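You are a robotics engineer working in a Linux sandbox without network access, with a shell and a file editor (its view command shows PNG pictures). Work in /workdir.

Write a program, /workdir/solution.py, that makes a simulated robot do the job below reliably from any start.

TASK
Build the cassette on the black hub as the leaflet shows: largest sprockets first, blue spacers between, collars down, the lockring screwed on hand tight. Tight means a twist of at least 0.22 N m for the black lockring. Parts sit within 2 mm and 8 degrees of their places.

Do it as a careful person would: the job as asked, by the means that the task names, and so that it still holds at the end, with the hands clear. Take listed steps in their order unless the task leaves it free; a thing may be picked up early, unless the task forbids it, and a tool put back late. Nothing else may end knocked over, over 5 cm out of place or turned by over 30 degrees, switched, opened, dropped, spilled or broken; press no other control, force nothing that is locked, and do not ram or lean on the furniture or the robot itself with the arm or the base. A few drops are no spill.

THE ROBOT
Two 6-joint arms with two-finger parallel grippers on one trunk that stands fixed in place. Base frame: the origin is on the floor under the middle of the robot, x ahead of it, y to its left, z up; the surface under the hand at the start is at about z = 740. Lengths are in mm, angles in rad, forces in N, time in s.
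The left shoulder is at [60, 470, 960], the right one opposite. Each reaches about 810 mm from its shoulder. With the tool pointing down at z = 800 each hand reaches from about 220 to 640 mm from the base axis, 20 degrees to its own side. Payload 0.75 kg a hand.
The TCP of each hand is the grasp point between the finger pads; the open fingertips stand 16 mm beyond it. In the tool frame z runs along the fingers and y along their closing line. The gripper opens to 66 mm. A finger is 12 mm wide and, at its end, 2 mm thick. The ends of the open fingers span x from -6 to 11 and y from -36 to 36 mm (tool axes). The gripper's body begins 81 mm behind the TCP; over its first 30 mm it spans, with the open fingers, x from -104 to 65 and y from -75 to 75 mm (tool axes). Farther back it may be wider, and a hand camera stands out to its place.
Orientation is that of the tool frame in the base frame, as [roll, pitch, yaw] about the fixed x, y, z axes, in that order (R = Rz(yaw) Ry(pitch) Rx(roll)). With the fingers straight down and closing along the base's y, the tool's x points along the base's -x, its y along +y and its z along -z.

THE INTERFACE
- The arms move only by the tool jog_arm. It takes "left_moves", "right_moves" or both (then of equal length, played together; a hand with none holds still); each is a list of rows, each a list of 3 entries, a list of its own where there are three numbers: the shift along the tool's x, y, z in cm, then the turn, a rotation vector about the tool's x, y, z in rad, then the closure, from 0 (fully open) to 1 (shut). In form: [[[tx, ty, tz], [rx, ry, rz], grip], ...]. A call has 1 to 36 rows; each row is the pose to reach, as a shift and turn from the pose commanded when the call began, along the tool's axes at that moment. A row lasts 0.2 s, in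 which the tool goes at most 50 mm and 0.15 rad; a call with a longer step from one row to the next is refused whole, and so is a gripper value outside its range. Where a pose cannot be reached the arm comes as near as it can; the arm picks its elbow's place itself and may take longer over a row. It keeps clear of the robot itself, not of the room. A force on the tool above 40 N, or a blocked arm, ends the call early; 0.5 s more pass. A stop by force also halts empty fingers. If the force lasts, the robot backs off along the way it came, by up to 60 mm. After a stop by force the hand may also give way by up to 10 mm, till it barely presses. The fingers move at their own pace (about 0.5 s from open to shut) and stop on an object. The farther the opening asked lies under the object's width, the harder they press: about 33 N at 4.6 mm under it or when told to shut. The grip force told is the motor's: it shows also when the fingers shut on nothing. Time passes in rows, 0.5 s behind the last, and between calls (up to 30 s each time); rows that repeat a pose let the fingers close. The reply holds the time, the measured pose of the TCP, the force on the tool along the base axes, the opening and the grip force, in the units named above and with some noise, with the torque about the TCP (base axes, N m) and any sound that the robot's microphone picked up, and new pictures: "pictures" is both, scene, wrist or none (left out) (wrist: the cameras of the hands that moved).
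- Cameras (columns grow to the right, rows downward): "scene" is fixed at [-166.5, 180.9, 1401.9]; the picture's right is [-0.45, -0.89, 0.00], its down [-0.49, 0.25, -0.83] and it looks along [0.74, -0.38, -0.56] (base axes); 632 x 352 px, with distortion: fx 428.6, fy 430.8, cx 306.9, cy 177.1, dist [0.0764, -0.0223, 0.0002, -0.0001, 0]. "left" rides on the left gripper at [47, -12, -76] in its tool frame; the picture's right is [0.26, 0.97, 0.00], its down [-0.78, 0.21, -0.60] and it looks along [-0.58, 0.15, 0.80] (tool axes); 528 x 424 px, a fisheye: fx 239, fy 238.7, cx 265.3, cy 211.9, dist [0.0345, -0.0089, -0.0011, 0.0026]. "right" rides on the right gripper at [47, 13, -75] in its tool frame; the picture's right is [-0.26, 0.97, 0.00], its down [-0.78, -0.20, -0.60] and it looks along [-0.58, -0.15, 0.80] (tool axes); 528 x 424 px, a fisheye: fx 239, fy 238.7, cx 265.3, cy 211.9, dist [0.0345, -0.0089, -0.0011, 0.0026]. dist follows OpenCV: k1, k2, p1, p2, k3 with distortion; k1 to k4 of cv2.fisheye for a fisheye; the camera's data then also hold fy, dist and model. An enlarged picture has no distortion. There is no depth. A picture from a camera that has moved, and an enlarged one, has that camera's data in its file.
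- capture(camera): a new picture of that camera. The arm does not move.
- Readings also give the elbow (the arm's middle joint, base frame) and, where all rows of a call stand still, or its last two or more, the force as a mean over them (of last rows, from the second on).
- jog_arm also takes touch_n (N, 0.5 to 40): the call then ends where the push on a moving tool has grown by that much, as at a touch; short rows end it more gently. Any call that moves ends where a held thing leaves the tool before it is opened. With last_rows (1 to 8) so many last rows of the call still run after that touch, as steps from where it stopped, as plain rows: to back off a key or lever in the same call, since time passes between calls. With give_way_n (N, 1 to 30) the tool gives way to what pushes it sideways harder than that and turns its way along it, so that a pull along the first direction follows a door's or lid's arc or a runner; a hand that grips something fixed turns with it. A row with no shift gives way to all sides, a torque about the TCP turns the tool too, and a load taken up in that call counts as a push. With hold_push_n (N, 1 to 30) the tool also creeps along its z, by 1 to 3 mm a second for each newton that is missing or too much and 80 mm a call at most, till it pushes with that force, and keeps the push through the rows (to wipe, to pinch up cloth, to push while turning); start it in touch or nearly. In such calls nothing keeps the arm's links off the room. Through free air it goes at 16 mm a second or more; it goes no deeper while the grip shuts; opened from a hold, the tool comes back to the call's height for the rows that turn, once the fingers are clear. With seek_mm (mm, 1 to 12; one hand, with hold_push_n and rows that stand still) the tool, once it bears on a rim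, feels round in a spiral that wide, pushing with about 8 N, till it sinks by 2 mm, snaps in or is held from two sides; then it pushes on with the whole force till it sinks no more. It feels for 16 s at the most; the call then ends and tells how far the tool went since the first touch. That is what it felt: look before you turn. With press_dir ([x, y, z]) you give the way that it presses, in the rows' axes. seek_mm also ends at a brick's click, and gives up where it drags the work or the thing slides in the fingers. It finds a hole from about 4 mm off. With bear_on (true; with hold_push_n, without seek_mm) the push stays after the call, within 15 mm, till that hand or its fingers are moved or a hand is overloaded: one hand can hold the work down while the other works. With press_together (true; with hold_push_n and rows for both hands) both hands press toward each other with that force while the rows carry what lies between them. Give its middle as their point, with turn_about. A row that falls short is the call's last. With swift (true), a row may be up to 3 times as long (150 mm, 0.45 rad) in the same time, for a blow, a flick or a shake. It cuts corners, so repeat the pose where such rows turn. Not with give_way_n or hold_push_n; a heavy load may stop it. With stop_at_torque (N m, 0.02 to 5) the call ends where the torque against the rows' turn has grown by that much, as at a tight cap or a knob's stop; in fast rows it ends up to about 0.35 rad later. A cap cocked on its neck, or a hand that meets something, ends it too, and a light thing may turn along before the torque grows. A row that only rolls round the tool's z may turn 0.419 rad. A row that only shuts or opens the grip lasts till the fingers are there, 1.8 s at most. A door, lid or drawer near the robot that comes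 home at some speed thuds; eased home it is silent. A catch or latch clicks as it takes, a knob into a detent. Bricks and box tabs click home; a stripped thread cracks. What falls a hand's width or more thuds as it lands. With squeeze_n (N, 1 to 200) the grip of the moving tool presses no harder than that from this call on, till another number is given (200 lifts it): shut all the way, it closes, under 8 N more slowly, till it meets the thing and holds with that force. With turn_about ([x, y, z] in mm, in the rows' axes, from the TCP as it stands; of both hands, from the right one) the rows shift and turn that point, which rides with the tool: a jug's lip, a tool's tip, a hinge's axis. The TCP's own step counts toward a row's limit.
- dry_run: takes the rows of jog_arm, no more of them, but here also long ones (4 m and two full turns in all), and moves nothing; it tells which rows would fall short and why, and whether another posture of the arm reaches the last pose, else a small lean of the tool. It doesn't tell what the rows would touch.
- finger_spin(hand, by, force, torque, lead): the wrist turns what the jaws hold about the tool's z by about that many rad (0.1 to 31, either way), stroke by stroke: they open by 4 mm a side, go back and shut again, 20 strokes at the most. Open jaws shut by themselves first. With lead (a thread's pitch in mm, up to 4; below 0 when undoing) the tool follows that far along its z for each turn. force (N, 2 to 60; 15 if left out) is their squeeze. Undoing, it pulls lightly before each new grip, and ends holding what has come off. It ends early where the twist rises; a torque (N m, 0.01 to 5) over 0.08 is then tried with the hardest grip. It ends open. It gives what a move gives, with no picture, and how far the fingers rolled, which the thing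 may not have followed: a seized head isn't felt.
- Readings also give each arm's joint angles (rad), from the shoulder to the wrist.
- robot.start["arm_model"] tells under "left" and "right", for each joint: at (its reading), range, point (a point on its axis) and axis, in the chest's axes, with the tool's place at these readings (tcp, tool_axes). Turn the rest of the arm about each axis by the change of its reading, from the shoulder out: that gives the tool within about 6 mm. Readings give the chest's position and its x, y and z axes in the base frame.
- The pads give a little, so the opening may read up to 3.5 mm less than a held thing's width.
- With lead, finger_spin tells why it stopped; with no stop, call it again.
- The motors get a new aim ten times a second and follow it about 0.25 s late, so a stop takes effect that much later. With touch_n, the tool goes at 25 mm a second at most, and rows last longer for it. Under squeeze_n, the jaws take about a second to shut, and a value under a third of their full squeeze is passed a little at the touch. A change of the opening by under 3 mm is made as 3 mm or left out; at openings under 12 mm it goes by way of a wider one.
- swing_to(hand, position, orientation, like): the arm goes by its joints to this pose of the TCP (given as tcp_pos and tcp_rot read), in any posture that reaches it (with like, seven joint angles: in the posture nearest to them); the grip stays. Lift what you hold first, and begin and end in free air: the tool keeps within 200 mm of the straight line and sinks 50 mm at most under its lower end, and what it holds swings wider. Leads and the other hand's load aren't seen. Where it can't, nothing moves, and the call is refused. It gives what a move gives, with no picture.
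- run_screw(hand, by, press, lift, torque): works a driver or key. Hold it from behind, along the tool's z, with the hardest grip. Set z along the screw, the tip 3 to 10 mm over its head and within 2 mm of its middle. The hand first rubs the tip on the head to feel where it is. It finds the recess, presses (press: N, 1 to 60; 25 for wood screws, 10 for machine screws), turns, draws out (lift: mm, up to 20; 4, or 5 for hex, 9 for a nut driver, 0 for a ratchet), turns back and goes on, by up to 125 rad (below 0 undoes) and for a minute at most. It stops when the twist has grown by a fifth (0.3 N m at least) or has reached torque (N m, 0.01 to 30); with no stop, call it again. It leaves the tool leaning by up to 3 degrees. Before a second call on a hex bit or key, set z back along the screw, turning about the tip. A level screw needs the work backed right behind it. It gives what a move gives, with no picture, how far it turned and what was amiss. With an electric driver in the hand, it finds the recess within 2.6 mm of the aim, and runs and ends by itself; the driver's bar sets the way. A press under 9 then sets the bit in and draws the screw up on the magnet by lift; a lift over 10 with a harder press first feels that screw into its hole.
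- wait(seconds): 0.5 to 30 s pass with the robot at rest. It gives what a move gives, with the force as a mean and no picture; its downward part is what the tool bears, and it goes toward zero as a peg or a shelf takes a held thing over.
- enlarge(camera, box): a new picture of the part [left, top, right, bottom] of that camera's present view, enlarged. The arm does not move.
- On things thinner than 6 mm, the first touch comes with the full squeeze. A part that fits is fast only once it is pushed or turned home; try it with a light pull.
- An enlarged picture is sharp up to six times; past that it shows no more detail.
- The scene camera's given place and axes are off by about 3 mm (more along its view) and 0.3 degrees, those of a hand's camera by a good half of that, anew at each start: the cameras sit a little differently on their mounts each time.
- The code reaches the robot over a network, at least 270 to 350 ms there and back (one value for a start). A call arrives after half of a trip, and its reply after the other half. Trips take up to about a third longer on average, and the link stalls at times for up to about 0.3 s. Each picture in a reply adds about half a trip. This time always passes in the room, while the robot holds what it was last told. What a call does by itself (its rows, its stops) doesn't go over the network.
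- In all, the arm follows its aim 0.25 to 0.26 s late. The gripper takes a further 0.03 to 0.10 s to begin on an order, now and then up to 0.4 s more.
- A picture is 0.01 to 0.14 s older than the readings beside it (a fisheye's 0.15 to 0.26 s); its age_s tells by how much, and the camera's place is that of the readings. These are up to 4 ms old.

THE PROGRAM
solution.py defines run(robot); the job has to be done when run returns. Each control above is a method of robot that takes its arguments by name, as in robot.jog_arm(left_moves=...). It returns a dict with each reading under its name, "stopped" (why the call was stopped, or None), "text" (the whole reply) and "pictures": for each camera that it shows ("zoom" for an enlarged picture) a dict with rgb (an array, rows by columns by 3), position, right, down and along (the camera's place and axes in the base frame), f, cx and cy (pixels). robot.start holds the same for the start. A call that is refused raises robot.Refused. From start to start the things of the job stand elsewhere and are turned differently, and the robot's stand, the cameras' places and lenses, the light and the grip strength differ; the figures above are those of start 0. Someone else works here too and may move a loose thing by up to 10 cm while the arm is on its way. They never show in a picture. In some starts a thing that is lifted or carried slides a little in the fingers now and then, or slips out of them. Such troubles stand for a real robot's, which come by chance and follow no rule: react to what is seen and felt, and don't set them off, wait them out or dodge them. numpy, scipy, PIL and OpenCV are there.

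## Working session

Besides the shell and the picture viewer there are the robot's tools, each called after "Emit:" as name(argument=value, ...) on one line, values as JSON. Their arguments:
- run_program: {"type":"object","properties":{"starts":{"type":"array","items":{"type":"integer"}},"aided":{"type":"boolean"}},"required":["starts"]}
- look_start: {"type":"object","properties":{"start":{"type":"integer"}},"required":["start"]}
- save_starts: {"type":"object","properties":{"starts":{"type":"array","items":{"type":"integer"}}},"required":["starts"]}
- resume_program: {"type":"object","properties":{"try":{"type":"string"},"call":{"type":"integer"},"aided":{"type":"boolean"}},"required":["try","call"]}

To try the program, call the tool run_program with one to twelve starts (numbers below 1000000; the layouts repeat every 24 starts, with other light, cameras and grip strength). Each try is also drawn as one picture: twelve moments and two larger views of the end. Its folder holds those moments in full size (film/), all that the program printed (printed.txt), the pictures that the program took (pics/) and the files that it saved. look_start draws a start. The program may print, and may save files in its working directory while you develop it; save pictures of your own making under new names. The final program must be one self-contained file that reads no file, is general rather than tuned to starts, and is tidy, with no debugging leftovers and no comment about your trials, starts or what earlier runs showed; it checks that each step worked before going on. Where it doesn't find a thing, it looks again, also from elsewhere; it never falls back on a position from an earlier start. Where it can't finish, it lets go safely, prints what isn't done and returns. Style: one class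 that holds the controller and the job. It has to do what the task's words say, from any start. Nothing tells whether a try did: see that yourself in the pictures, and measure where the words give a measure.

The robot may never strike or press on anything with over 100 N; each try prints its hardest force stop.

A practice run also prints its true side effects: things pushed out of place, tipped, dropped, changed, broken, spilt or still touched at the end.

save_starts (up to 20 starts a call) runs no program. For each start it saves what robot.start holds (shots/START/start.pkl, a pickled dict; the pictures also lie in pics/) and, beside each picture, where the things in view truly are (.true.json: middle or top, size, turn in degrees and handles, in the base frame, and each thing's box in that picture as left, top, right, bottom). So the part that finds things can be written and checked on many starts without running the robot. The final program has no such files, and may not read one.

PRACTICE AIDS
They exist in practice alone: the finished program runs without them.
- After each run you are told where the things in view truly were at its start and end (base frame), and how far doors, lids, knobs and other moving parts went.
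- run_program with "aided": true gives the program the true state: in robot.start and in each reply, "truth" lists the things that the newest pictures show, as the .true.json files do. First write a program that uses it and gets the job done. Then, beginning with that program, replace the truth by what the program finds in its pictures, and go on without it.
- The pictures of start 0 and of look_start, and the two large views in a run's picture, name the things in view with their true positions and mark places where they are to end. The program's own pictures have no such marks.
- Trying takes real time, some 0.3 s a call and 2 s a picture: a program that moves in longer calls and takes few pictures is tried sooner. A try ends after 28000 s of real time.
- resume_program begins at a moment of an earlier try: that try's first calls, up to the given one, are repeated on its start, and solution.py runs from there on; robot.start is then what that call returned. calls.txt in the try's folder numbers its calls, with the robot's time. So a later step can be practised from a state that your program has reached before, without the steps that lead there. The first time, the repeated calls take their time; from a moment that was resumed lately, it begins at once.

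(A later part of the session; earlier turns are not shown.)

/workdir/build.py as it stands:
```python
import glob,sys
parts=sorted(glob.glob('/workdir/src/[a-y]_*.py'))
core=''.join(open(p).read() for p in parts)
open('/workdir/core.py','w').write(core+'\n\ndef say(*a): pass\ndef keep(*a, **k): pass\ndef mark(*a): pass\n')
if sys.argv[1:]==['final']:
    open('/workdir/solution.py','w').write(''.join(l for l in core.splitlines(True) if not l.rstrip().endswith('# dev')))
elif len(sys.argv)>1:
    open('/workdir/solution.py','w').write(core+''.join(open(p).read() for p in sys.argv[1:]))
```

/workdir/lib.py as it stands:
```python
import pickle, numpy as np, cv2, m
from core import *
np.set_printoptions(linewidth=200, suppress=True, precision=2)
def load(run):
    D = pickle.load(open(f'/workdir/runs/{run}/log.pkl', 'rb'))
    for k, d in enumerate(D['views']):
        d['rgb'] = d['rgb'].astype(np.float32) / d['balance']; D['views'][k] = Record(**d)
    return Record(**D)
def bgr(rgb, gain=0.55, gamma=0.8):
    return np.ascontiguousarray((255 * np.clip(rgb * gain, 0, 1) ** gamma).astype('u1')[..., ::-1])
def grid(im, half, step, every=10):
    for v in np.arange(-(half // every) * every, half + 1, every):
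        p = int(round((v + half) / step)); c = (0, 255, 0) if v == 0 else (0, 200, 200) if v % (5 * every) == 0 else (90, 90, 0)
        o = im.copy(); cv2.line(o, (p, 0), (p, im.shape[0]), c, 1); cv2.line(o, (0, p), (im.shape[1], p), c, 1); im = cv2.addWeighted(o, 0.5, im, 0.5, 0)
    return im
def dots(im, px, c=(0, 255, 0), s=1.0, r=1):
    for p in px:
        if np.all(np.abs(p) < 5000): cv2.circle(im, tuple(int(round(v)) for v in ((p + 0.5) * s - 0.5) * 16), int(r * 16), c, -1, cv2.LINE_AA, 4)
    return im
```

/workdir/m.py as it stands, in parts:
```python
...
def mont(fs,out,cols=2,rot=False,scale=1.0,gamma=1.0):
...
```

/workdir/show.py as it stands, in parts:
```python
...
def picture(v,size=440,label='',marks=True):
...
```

```bash
cd /workdir && head -30 runs/030_start12/dev.txt | cut -c1-300; python3 build.py; python3 show.py 430 030_start12:close
```

```text
survey right [(61, 47, 37), (71, 24, 27), (44, 42, 44), (56, 0, 44), (51, 19, 48), (55, 17, 37)]
survey left [(61, 47, 38), (71, 24, 27), (44, 42, 44), (56, 0, 44), (51, 20, 48), (56, 17, 37), (5, 60, 28), (47, 48, 52), (31, 53, 36), (32, 47, 49), (55, 52, 43)]
hub [513.13 -98.78 898.39] [-0.12  0.36  1.39] [ 0.    0.   -0.05] 0.77
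  grasp [0.72 0.36]
  close [ 0.57 -0.53  0.73] [  -0.9     0.67 -120.25] 0.48
  grasp [0.73 0.36]
    settled 2 0.35 1.02
  gripped 10.2 22.9 [ 0.39 -0.66 -1.22]
## drop sprocket cluster True [424.16  86.68 849.78]
truth [{'name': 'sprocket cluster', 'centre': [422.0, 82.0, 812.0], 'size': [124.0, 122.0, 10.0], 'yaw': -2.0, 'tilt': 90, 'foot_top_z': [748.0, 875.0]}]
  grasp [0.82 0.71]
  close [-0.47 -0.84  0.36] [-0.02  0.06 -0.  ] 0.68
  grasp [0.82 0.71]
    settled 10 0.57 -0.4
  gripped 40.8 22.4 [ 1.26 -0.23 -0.05]
## drop first spacer True [ 426.34 -200.1   785.04]
truth [{'name': 'blue spacer', 'centre': [424.0, -207.0, 763.0], 'size': [42.0, 41.0, 3.0], 'yaw': -103.0, 'tilt': 0, 'foot_top_z': [762.0, 765.0]}]
  grasp [0.97 0.34]
  close [-10.25   0.06   7.31] [  0.31  -0.24 -38.52] 0.12
  close [ 8.42 -6.    0.79] [-1.2   0.05  4.78] 0.23
not seen 21-tooth sprocket
  grasp [0.81 0.71]
  close [-0.11  0.69  0.57] [0.06 0.05 0.  ] 0.66
  grasp [0.82 0.71]
    settled 2 0.61 0.5
  gripped 40.5 23.1 [ 0.36 -0.17 -0.56]
## drop second spacer True [ 489.56 -302.45  790.61]
truth [{'name': 'blue spacer', 'centre': [485.0, -309.0, 763.0], 'size': [42.0, 41.0, 3.0], 'yaw': -103.0, 'tilt': 0, 'foot_top_z': [762.0, 765.0]}]
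  grasp [0.61 0.36]
  close [-0.7  -2.81  5.78] [-1.62 -0.11  1.01] 0.21
14
```

View /workdir/v/m.png

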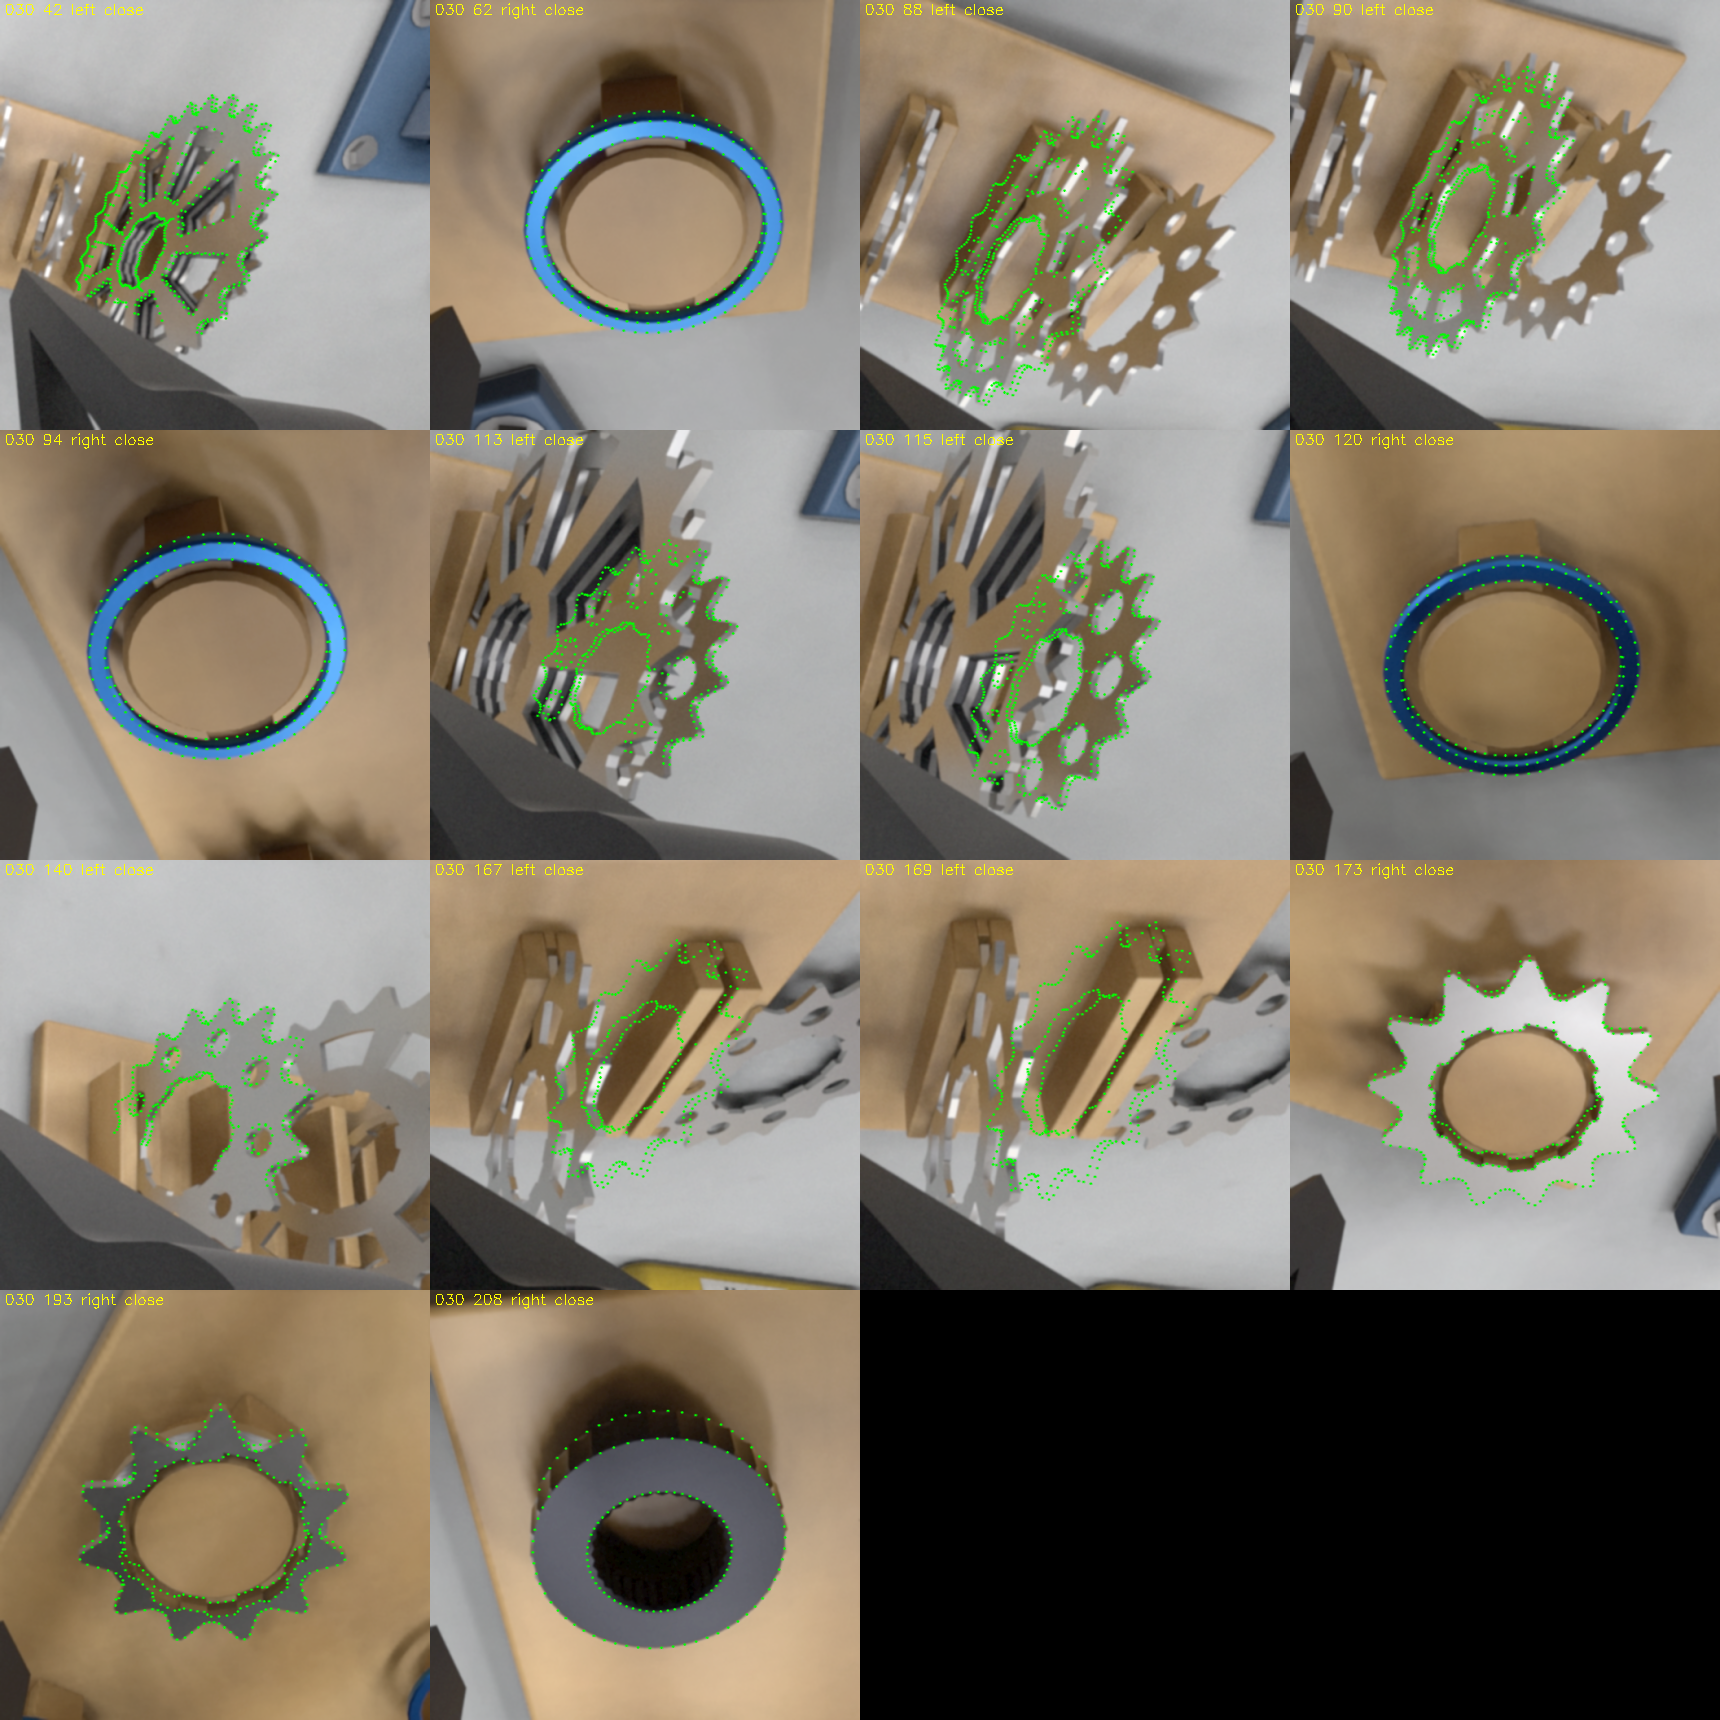

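```bash
cd /workdir && cat > t_far.py <<'E'
from show import *
import sys
tag=sys.argv[1]; ims=[]
for r in sys.argv[2:]:
    D=load('030_start'+r)
    for v in D.views:
        if getattr(v,'tag','')==tag:
            im=picture(v,300,r,False); t=v.truth
            cv2.putText(im,f"{v.part[:9]} t{t.get('tilt')} z{t['centre'][2]:.0f}",(4,290),0,0.5,(0,255,255)); ims.append(im)
print(len(ims)); m.mont(ims,'v/m.png',6)
E
python3 t_far.py far 7 8 11 12
```

```text
Traceback (most recent call last):
  File "/workdir/t_far.py", line 8, in <module>
    im=picture(v,300,r,False); t=v.truth
  File "/workdir/show.py", line 11, in picture
    if v.hand in SIDE: prep(v)
                       ~~~~^^^
  File "/workdir/show.py", line 5, in prep
    c=getattr(v,'covers',[]); mask_fingers(v,[c for h in SIDE for c in finger_corners(v.tools[h],v.open[h])]); v.covers=c or []; return v
                              ~~~~~~~~~~~~^^^^^^^^^^^^^^^^^^^^^^^^^^^^^^^^^^^^^^^^^^^^^^^^^^^^^^^^^^^^^^^^^^^
  File "/workdir/core.py", line 642, in mask_fingers
    cv2.fillConvexPoly(free, cv2.convexHull(np.round(project(view, corners)).astype(np.int32)), 0)
                                                     ~~~~~~~^^^^^^^^^^^^^^^
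  File "/workdir/core.py", line 234, in project
    return c[..., :2] * scale[..., None] * view.focal + view.centre
           ~~~~~~~~~~~~~~~~~~~~~~~~~~~~~~~~~~~~~~~~~~~^~~~~~~~~~~~~
ValueError: operands could not be broadcast together with shapes (8,2) (3,) 
```

View /workdir/v/m.png

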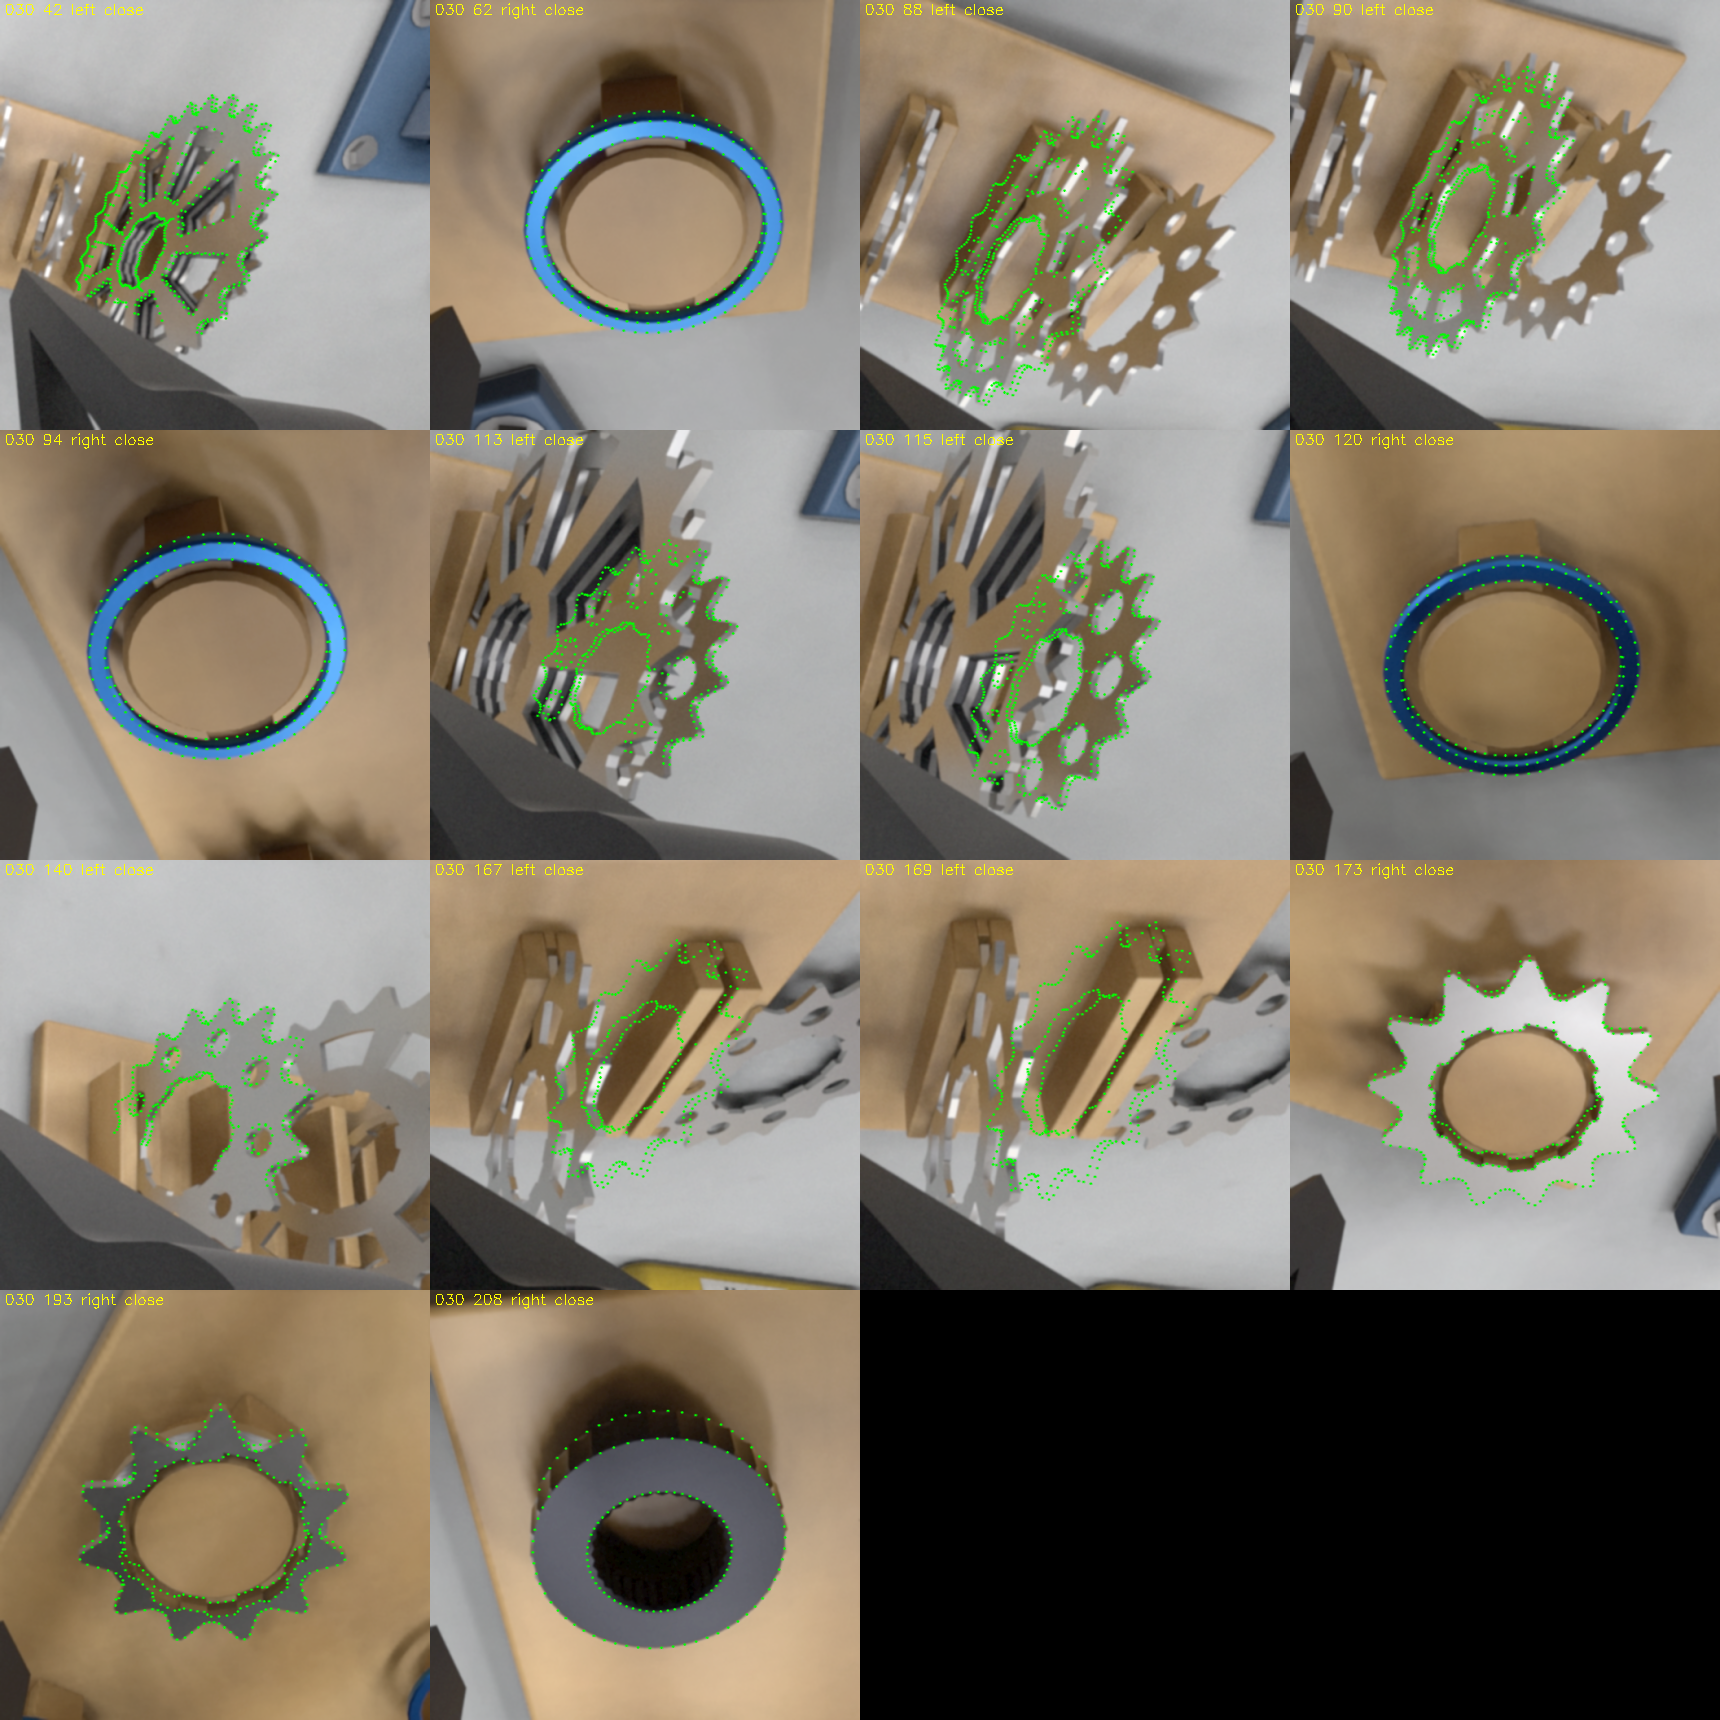

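```bash
cd /workdir && python3 - <<'E'
from lib import *
D=load('030_start7')
for v in D.views:
    if v.fisheye is None and len(v.centre)==2: print(v.rgb.shape, v.centre, v.focal)
E
cat >> lib.py <<'E'
_load=load
def load(run):
    D=_load(run)
    for v in D.views:
        if len(v.centre)==3: v.c=v.centre; v.centre=(np.array(v.rgb.shape[1::-1])-1)/2
    return D
E
python3 t_far.py far 7 8 11 12
```

```text
(528, 528, 3) [302.  703.3] [967.7 967.7]
(528, 528, 3) [-43.8 419.4] [476.6 476.6]
(528, 528, 3) [292.9 543.2] [944.1 944.1]
(528, 528, 3) [663.2 607.9] [456.6 456.6]
(528, 528, 3) [292.7 530.8] [949.5 949.5]
(528, 528, 3) [-139.9  409.5] [620.9 620.9]
(528, 528, 3) [272.  529.8] [939.7 939.7]
(528, 528, 3) [-163.6  400.2] [674.6 674.6]
(528, 528, 3) [-209.8  383.3] [718.6 718.6]
(528, 528, 3) [294.1 499.7] [757.6 757.6]
(528, 528, 3) [288.4 532.5] [851.3 851.3]
(528, 528, 3) [289.1 563.1] [979.1 979.1]
30
```

View /workdir/v/m.png

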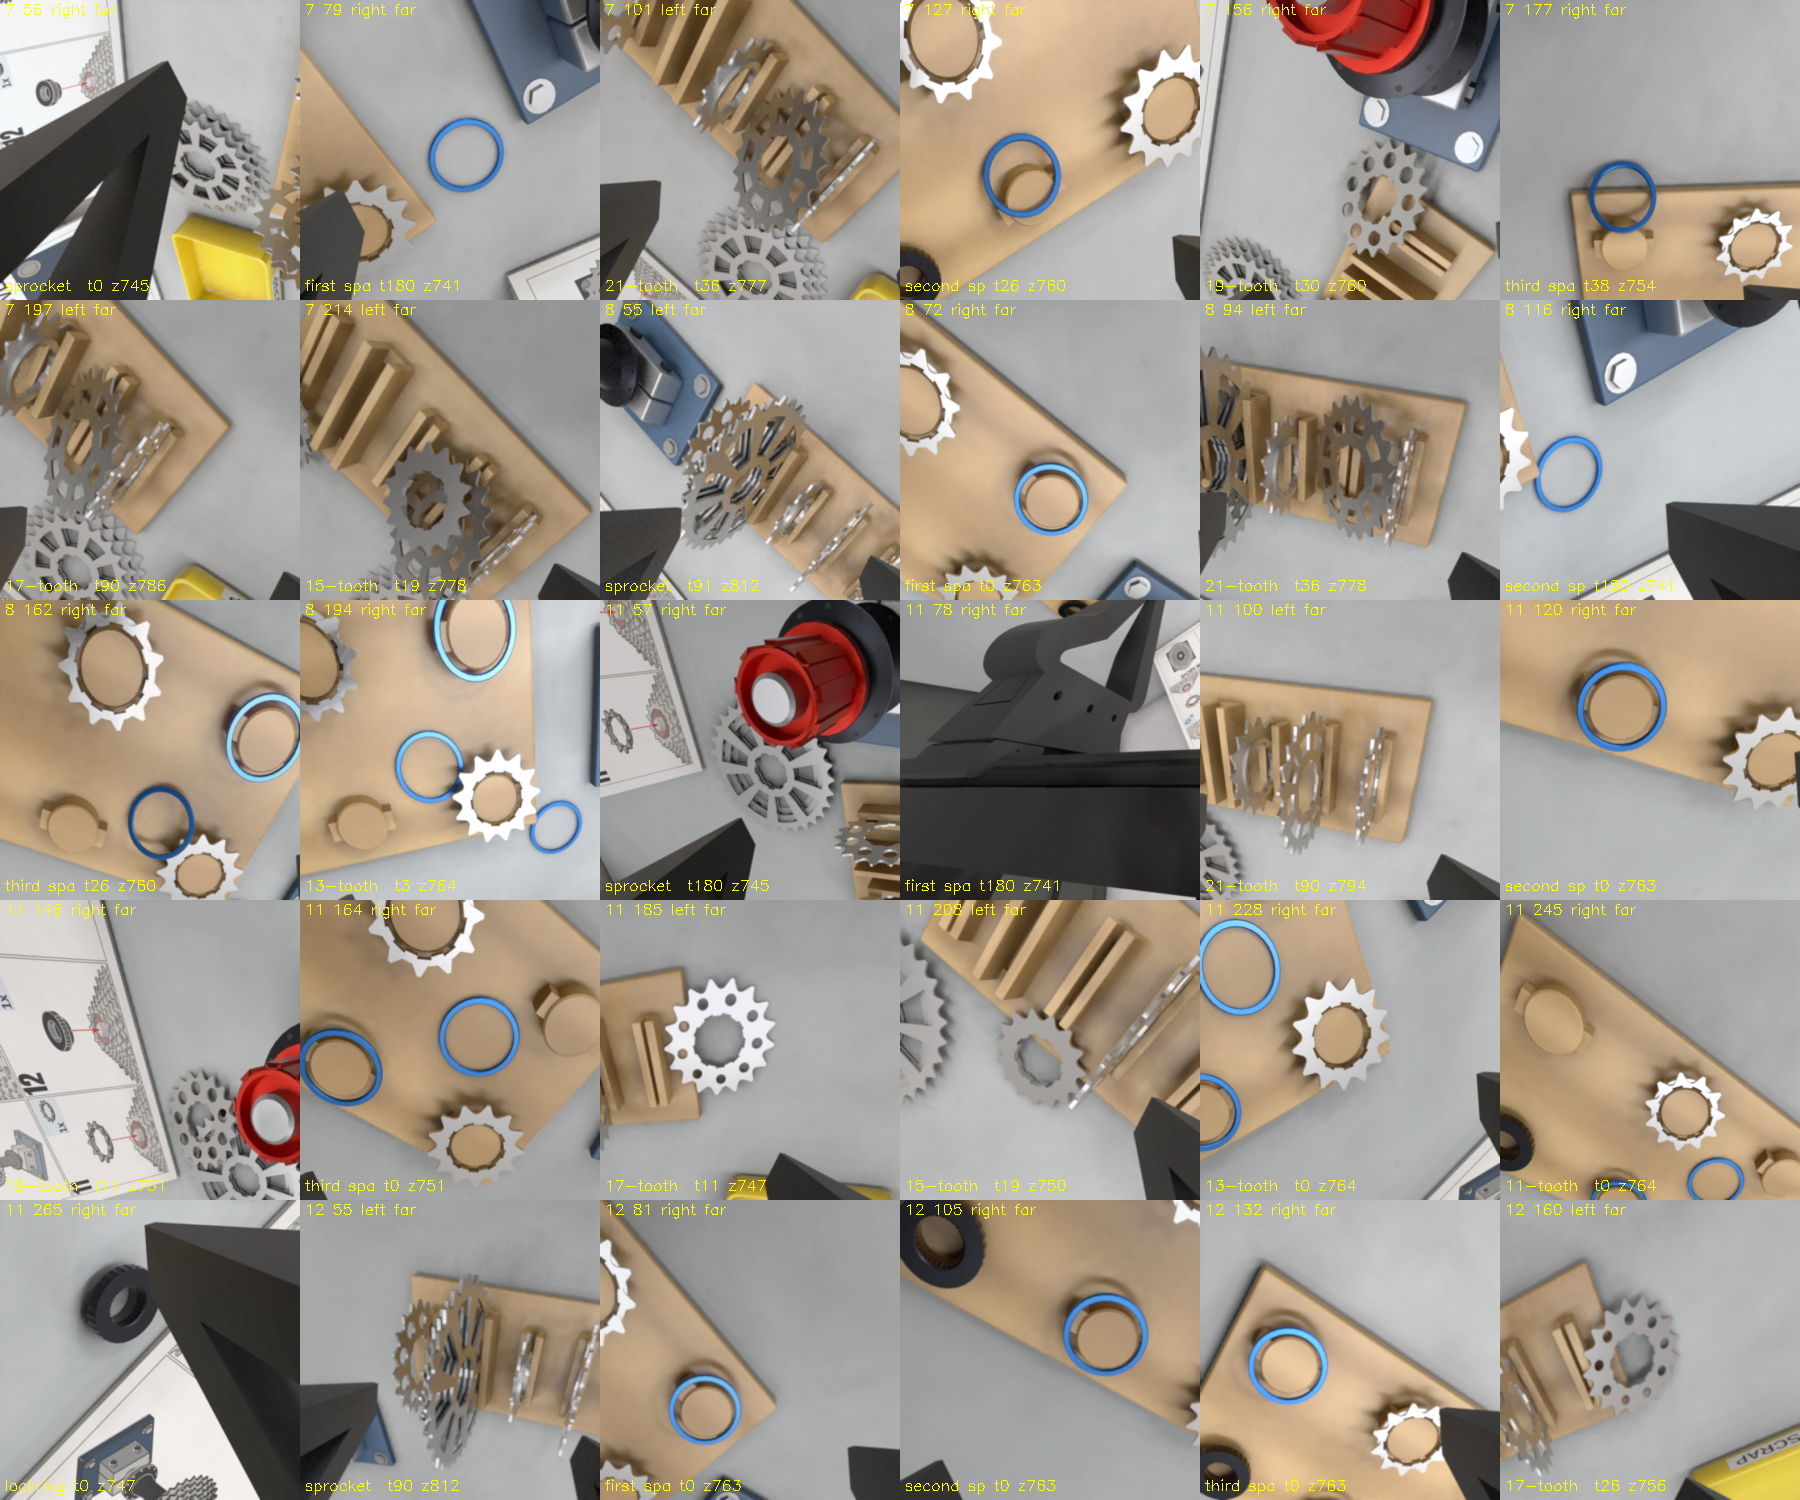

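```bash
cd /workdir && ls runs/030_start7/pics | head -50 | tr '\n' ' '; cat runs/030_start7/pics/056*zoom*.json 2>/dev/null | head -c 700; ls runs/030_start7/pics | wc -l
```

```text
000_left.json 000_left.png 000_right.json 000_right.png 000_scene.json 000_scene.png 006_right.json 006_right.png 009_right.json 009_right.png 013_right.json 013_right.png 017_right.json 017_right.png 021_right.json 021_right.png 024_right.json 024_right.png 030_left.json 030_left.png 033_left.json 033_left.png 037_left.json 037_left.png 041_left.json 041_left.png 044_left.json 044_left.png 050_zoom.json 050_zoom.png 057_zoom.json 057_zoom.png 076_right.json 076_right.png 077_zoom.json 077_zoom.png 078_zoom.json 078_zoom.png 083_zoom.json 083_zoom.png 103_right.json 103_right.png 104_zoom.json 104_zoom.png 105_zoom.json 105_zoom.png 108_zoom.json 108_zoom.png 115_zoom.json 115_zoom.png 120
```

```bash
cd /workdir && cat runs/030_start7/pics/077_zoom.json | head -c 900; echo; python3 - <<'E'
s=open('lib.py').read()
s=s[:s.index('_load=load')]+'''_load=load
def load(run):
    import glob, json
    D=_load(run)
    if any(len(v.centre)==3 for v in D.views):
        Z=[json.load(open(f)) for f in sorted(glob.glob(f'/workdir/runs/{run}/pics/*_zoom.json'))]
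        V=[v for v in D.views if v.fisheye is None]; assert len(Z)==len(V),(len(Z),len(V))
        for v,z in zip(V,Z):
            z=z.get('camera',z) if isinstance(z.get('camera'),dict) else z
            assert abs(z['f']-v.focal[0])<0.2
            if len(v.centre)==3: v.c=v.centre; v.centre=np.array([z['cx'],z['cy']])
    return D
'''
open('lib.py','w').write(s)
E
python3 t_far.py near 7 8 11 12
```

```text
{"position": [439.6, -138.0, 1008.9], "right": [-0.9556, -0.0195, -0.2939], "down": [-0.193, 0.7952, 0.5747], "along": [0.2225, 0.6059, -0.7638], "f": 853.5, "cx": 578.9, "cy": 224.5, "age_s": 0.207}
26
```

View /workdir/v/m.png

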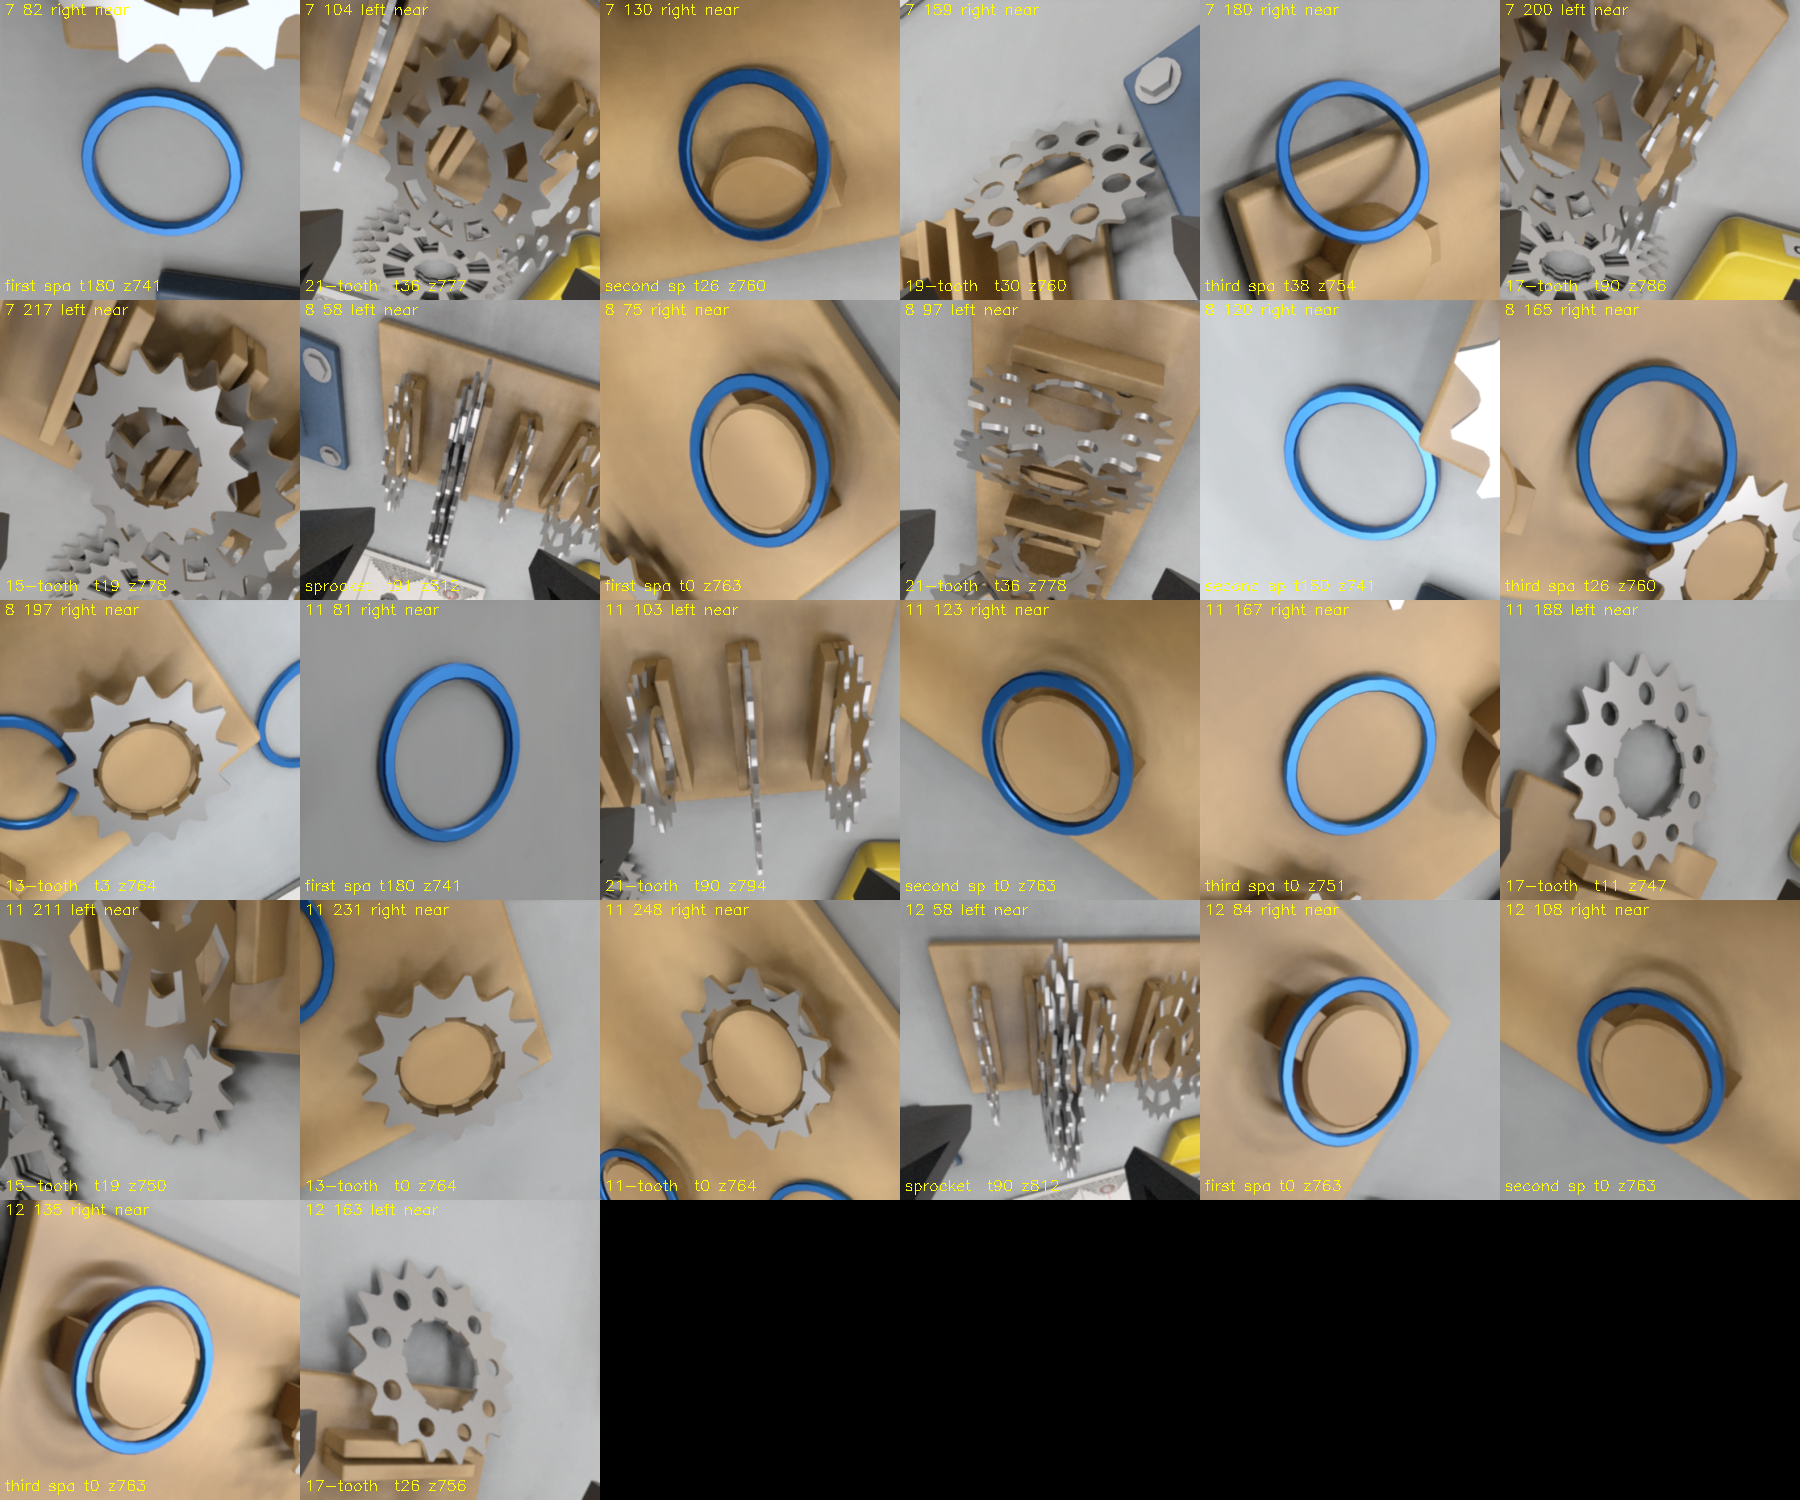

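```bash
cd /workdir && ls runs/030_start12; python3 - <<'E'
from lib import *
for r in ('030_start12','030_start8'):
    D=load(r); last={}
    for n,(name,k,rep) in enumerate(D.log,1):
        t=rep.get('truth')
        if not t: continue
        t=t['things'] if isinstance(t,dict) else t
        for x in t:
            if x['name'] in('sprocket holder','peg board','fifteen-tooth sprocket'):
                key=(tuple(x['centre']),x.get('yaw'))
                if last.get(x['name'])!=key: print(r,n,x['name'],key); last[x['name']]=key
    print(D.places)
E
```

```text
calls.txt
dev.txt
film
film.png
log.pkl
pics
printed.txt
solution.py
030_start12 1 fifteen-tooth sprocket ((431.0, 122.0, 782.0), -100.0)
030_start12 1 sprocket holder ((431.0, 122.0, 759.0), -100.0)
030_start12 1 peg board ((445.0, -298.0, 752.0), -103.0)
030_start12 47 fifteen-tooth sprocket ((432.0, 121.0, 782.0), 173.0)
030_start12 47 sprocket holder ((431.0, 121.0, 759.0), -100.0)
030_start12 49 fifteen-tooth sprocket ((432.0, 121.0, 782.0), 174.0)
030_start12 50 fifteen-tooth sprocket ((432.0, 121.0, 782.0), 173.0)
030_start12 87 fifteen-tooth sprocket ((431.0, 113.0, 794.0), 95.0)
030_start12 87 sprocket holder ((430.0, 117.0, 772.0), -100.0)
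030_start12 89 fifteen-tooth sprocket ((426.0, 115.0, 782.0), 177.0)
030_start12 89 sprocket holder ((425.0, 116.0, 759.0), -97.0)
030_start12 91 fifteen-tooth sprocket ((426.0, 115.0, 782.0), 176.0)
030_start12 166 fifteen-tooth sprocket ((431.0, 60.0, 782.0), -170.0)
030_start12 166 sprocket holder ((430.0, 60.0, 759.0), -82.0)
030_start12 168 fifteen-tooth sprocket ((431.0, 59.0, 782.0), -169.0)
030_start12 168 sprocket holder ((430.0, 59.0, 759.0), -82.0)
{'board': array([ 450.09, -292.03,   -1.79]), 'holder': array([417.67, 122.22,  -1.74]), 'foot': array([512.77, -98.9 ,  -1.56])}
030_start8 1 fifteen-tooth sprocket ((481.0, 91.0, 782.0), -84.0)
030_start8 1 sprocket holder ((481.0, 90.0, 759.0), -84.0)
030_start8 4 peg board ((494.0, -324.0, 752.0), -92.0)
030_start8 48 fifteen-tooth sprocket ((482.0, 91.0, 782.0), -171.0)
030_start8 129 fifteen-tooth sprocket ((492.0, 53.0, 808.0), 105.0)
030_start8 129 sprocket holder ((490.0, 59.0, 787.0), -80.0)
030_start8 130 fifteen-tooth sprocket ((496.0, 42.0, 821.0), 102.0)
030_start8 130 sprocket holder ((493.0, 52.0, 801.0), -81.0)
030_start8 131 fifteen-tooth sprocket ((496.0, 42.0, 821.0), 101.0)
030_start8 132 sprocket holder ((494.0, 52.0, 801.0), -81.0)
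030_start8 137 fifteen-tooth sprocket ((496.0, 42.0, 821.0), 100.0)
030_start8 137 sprocket holder ((494.0, 52.0, 801.0), -82.0)
030_start8 139 fifteen-tooth sprocket ((497.0, 42.0, 821.0), 100.0)
030_start8 141 fifteen-tooth sprocket ((497.0, 42.0, 821.0), 99.0)
030_start8 143 fifteen-tooth sprocket ((495.0, 48.0, 814.0), 99.0)
030_start8 143 sprocket holder ((493.0, 56.0, 793.0), -81.0)
030_start8 144 fifteen-tooth sprocket ((497.0, 44.0, 821.0), 99.0)
030_start8 144 sprocket holder ((494.0, 52.0, 800.0), -82.0)
030_start8 145 fifteen-tooth sprocket ((494.0, 49.0, 814.0), 99.0)
030_start8 145 sprocket holder ((492.0, 57.0, 792.0), -81.0)
030_start8 146 fifteen-tooth sprocket ((487.0, 67.0, 782.0), -15.0)
030_start8 156 sprocket holder ((488.0, 66.0, 759.0), -79.0)
030_start8 210 peg board ((494.0, -325.0, 752.0), -92.0)
{'board': array([ 488.63, -332.35,   -1.62]), 'holder': array([478.06,  81.67,  -1.48]), 'foot': array([ 506.71, -113.07,   -1.58])}
```

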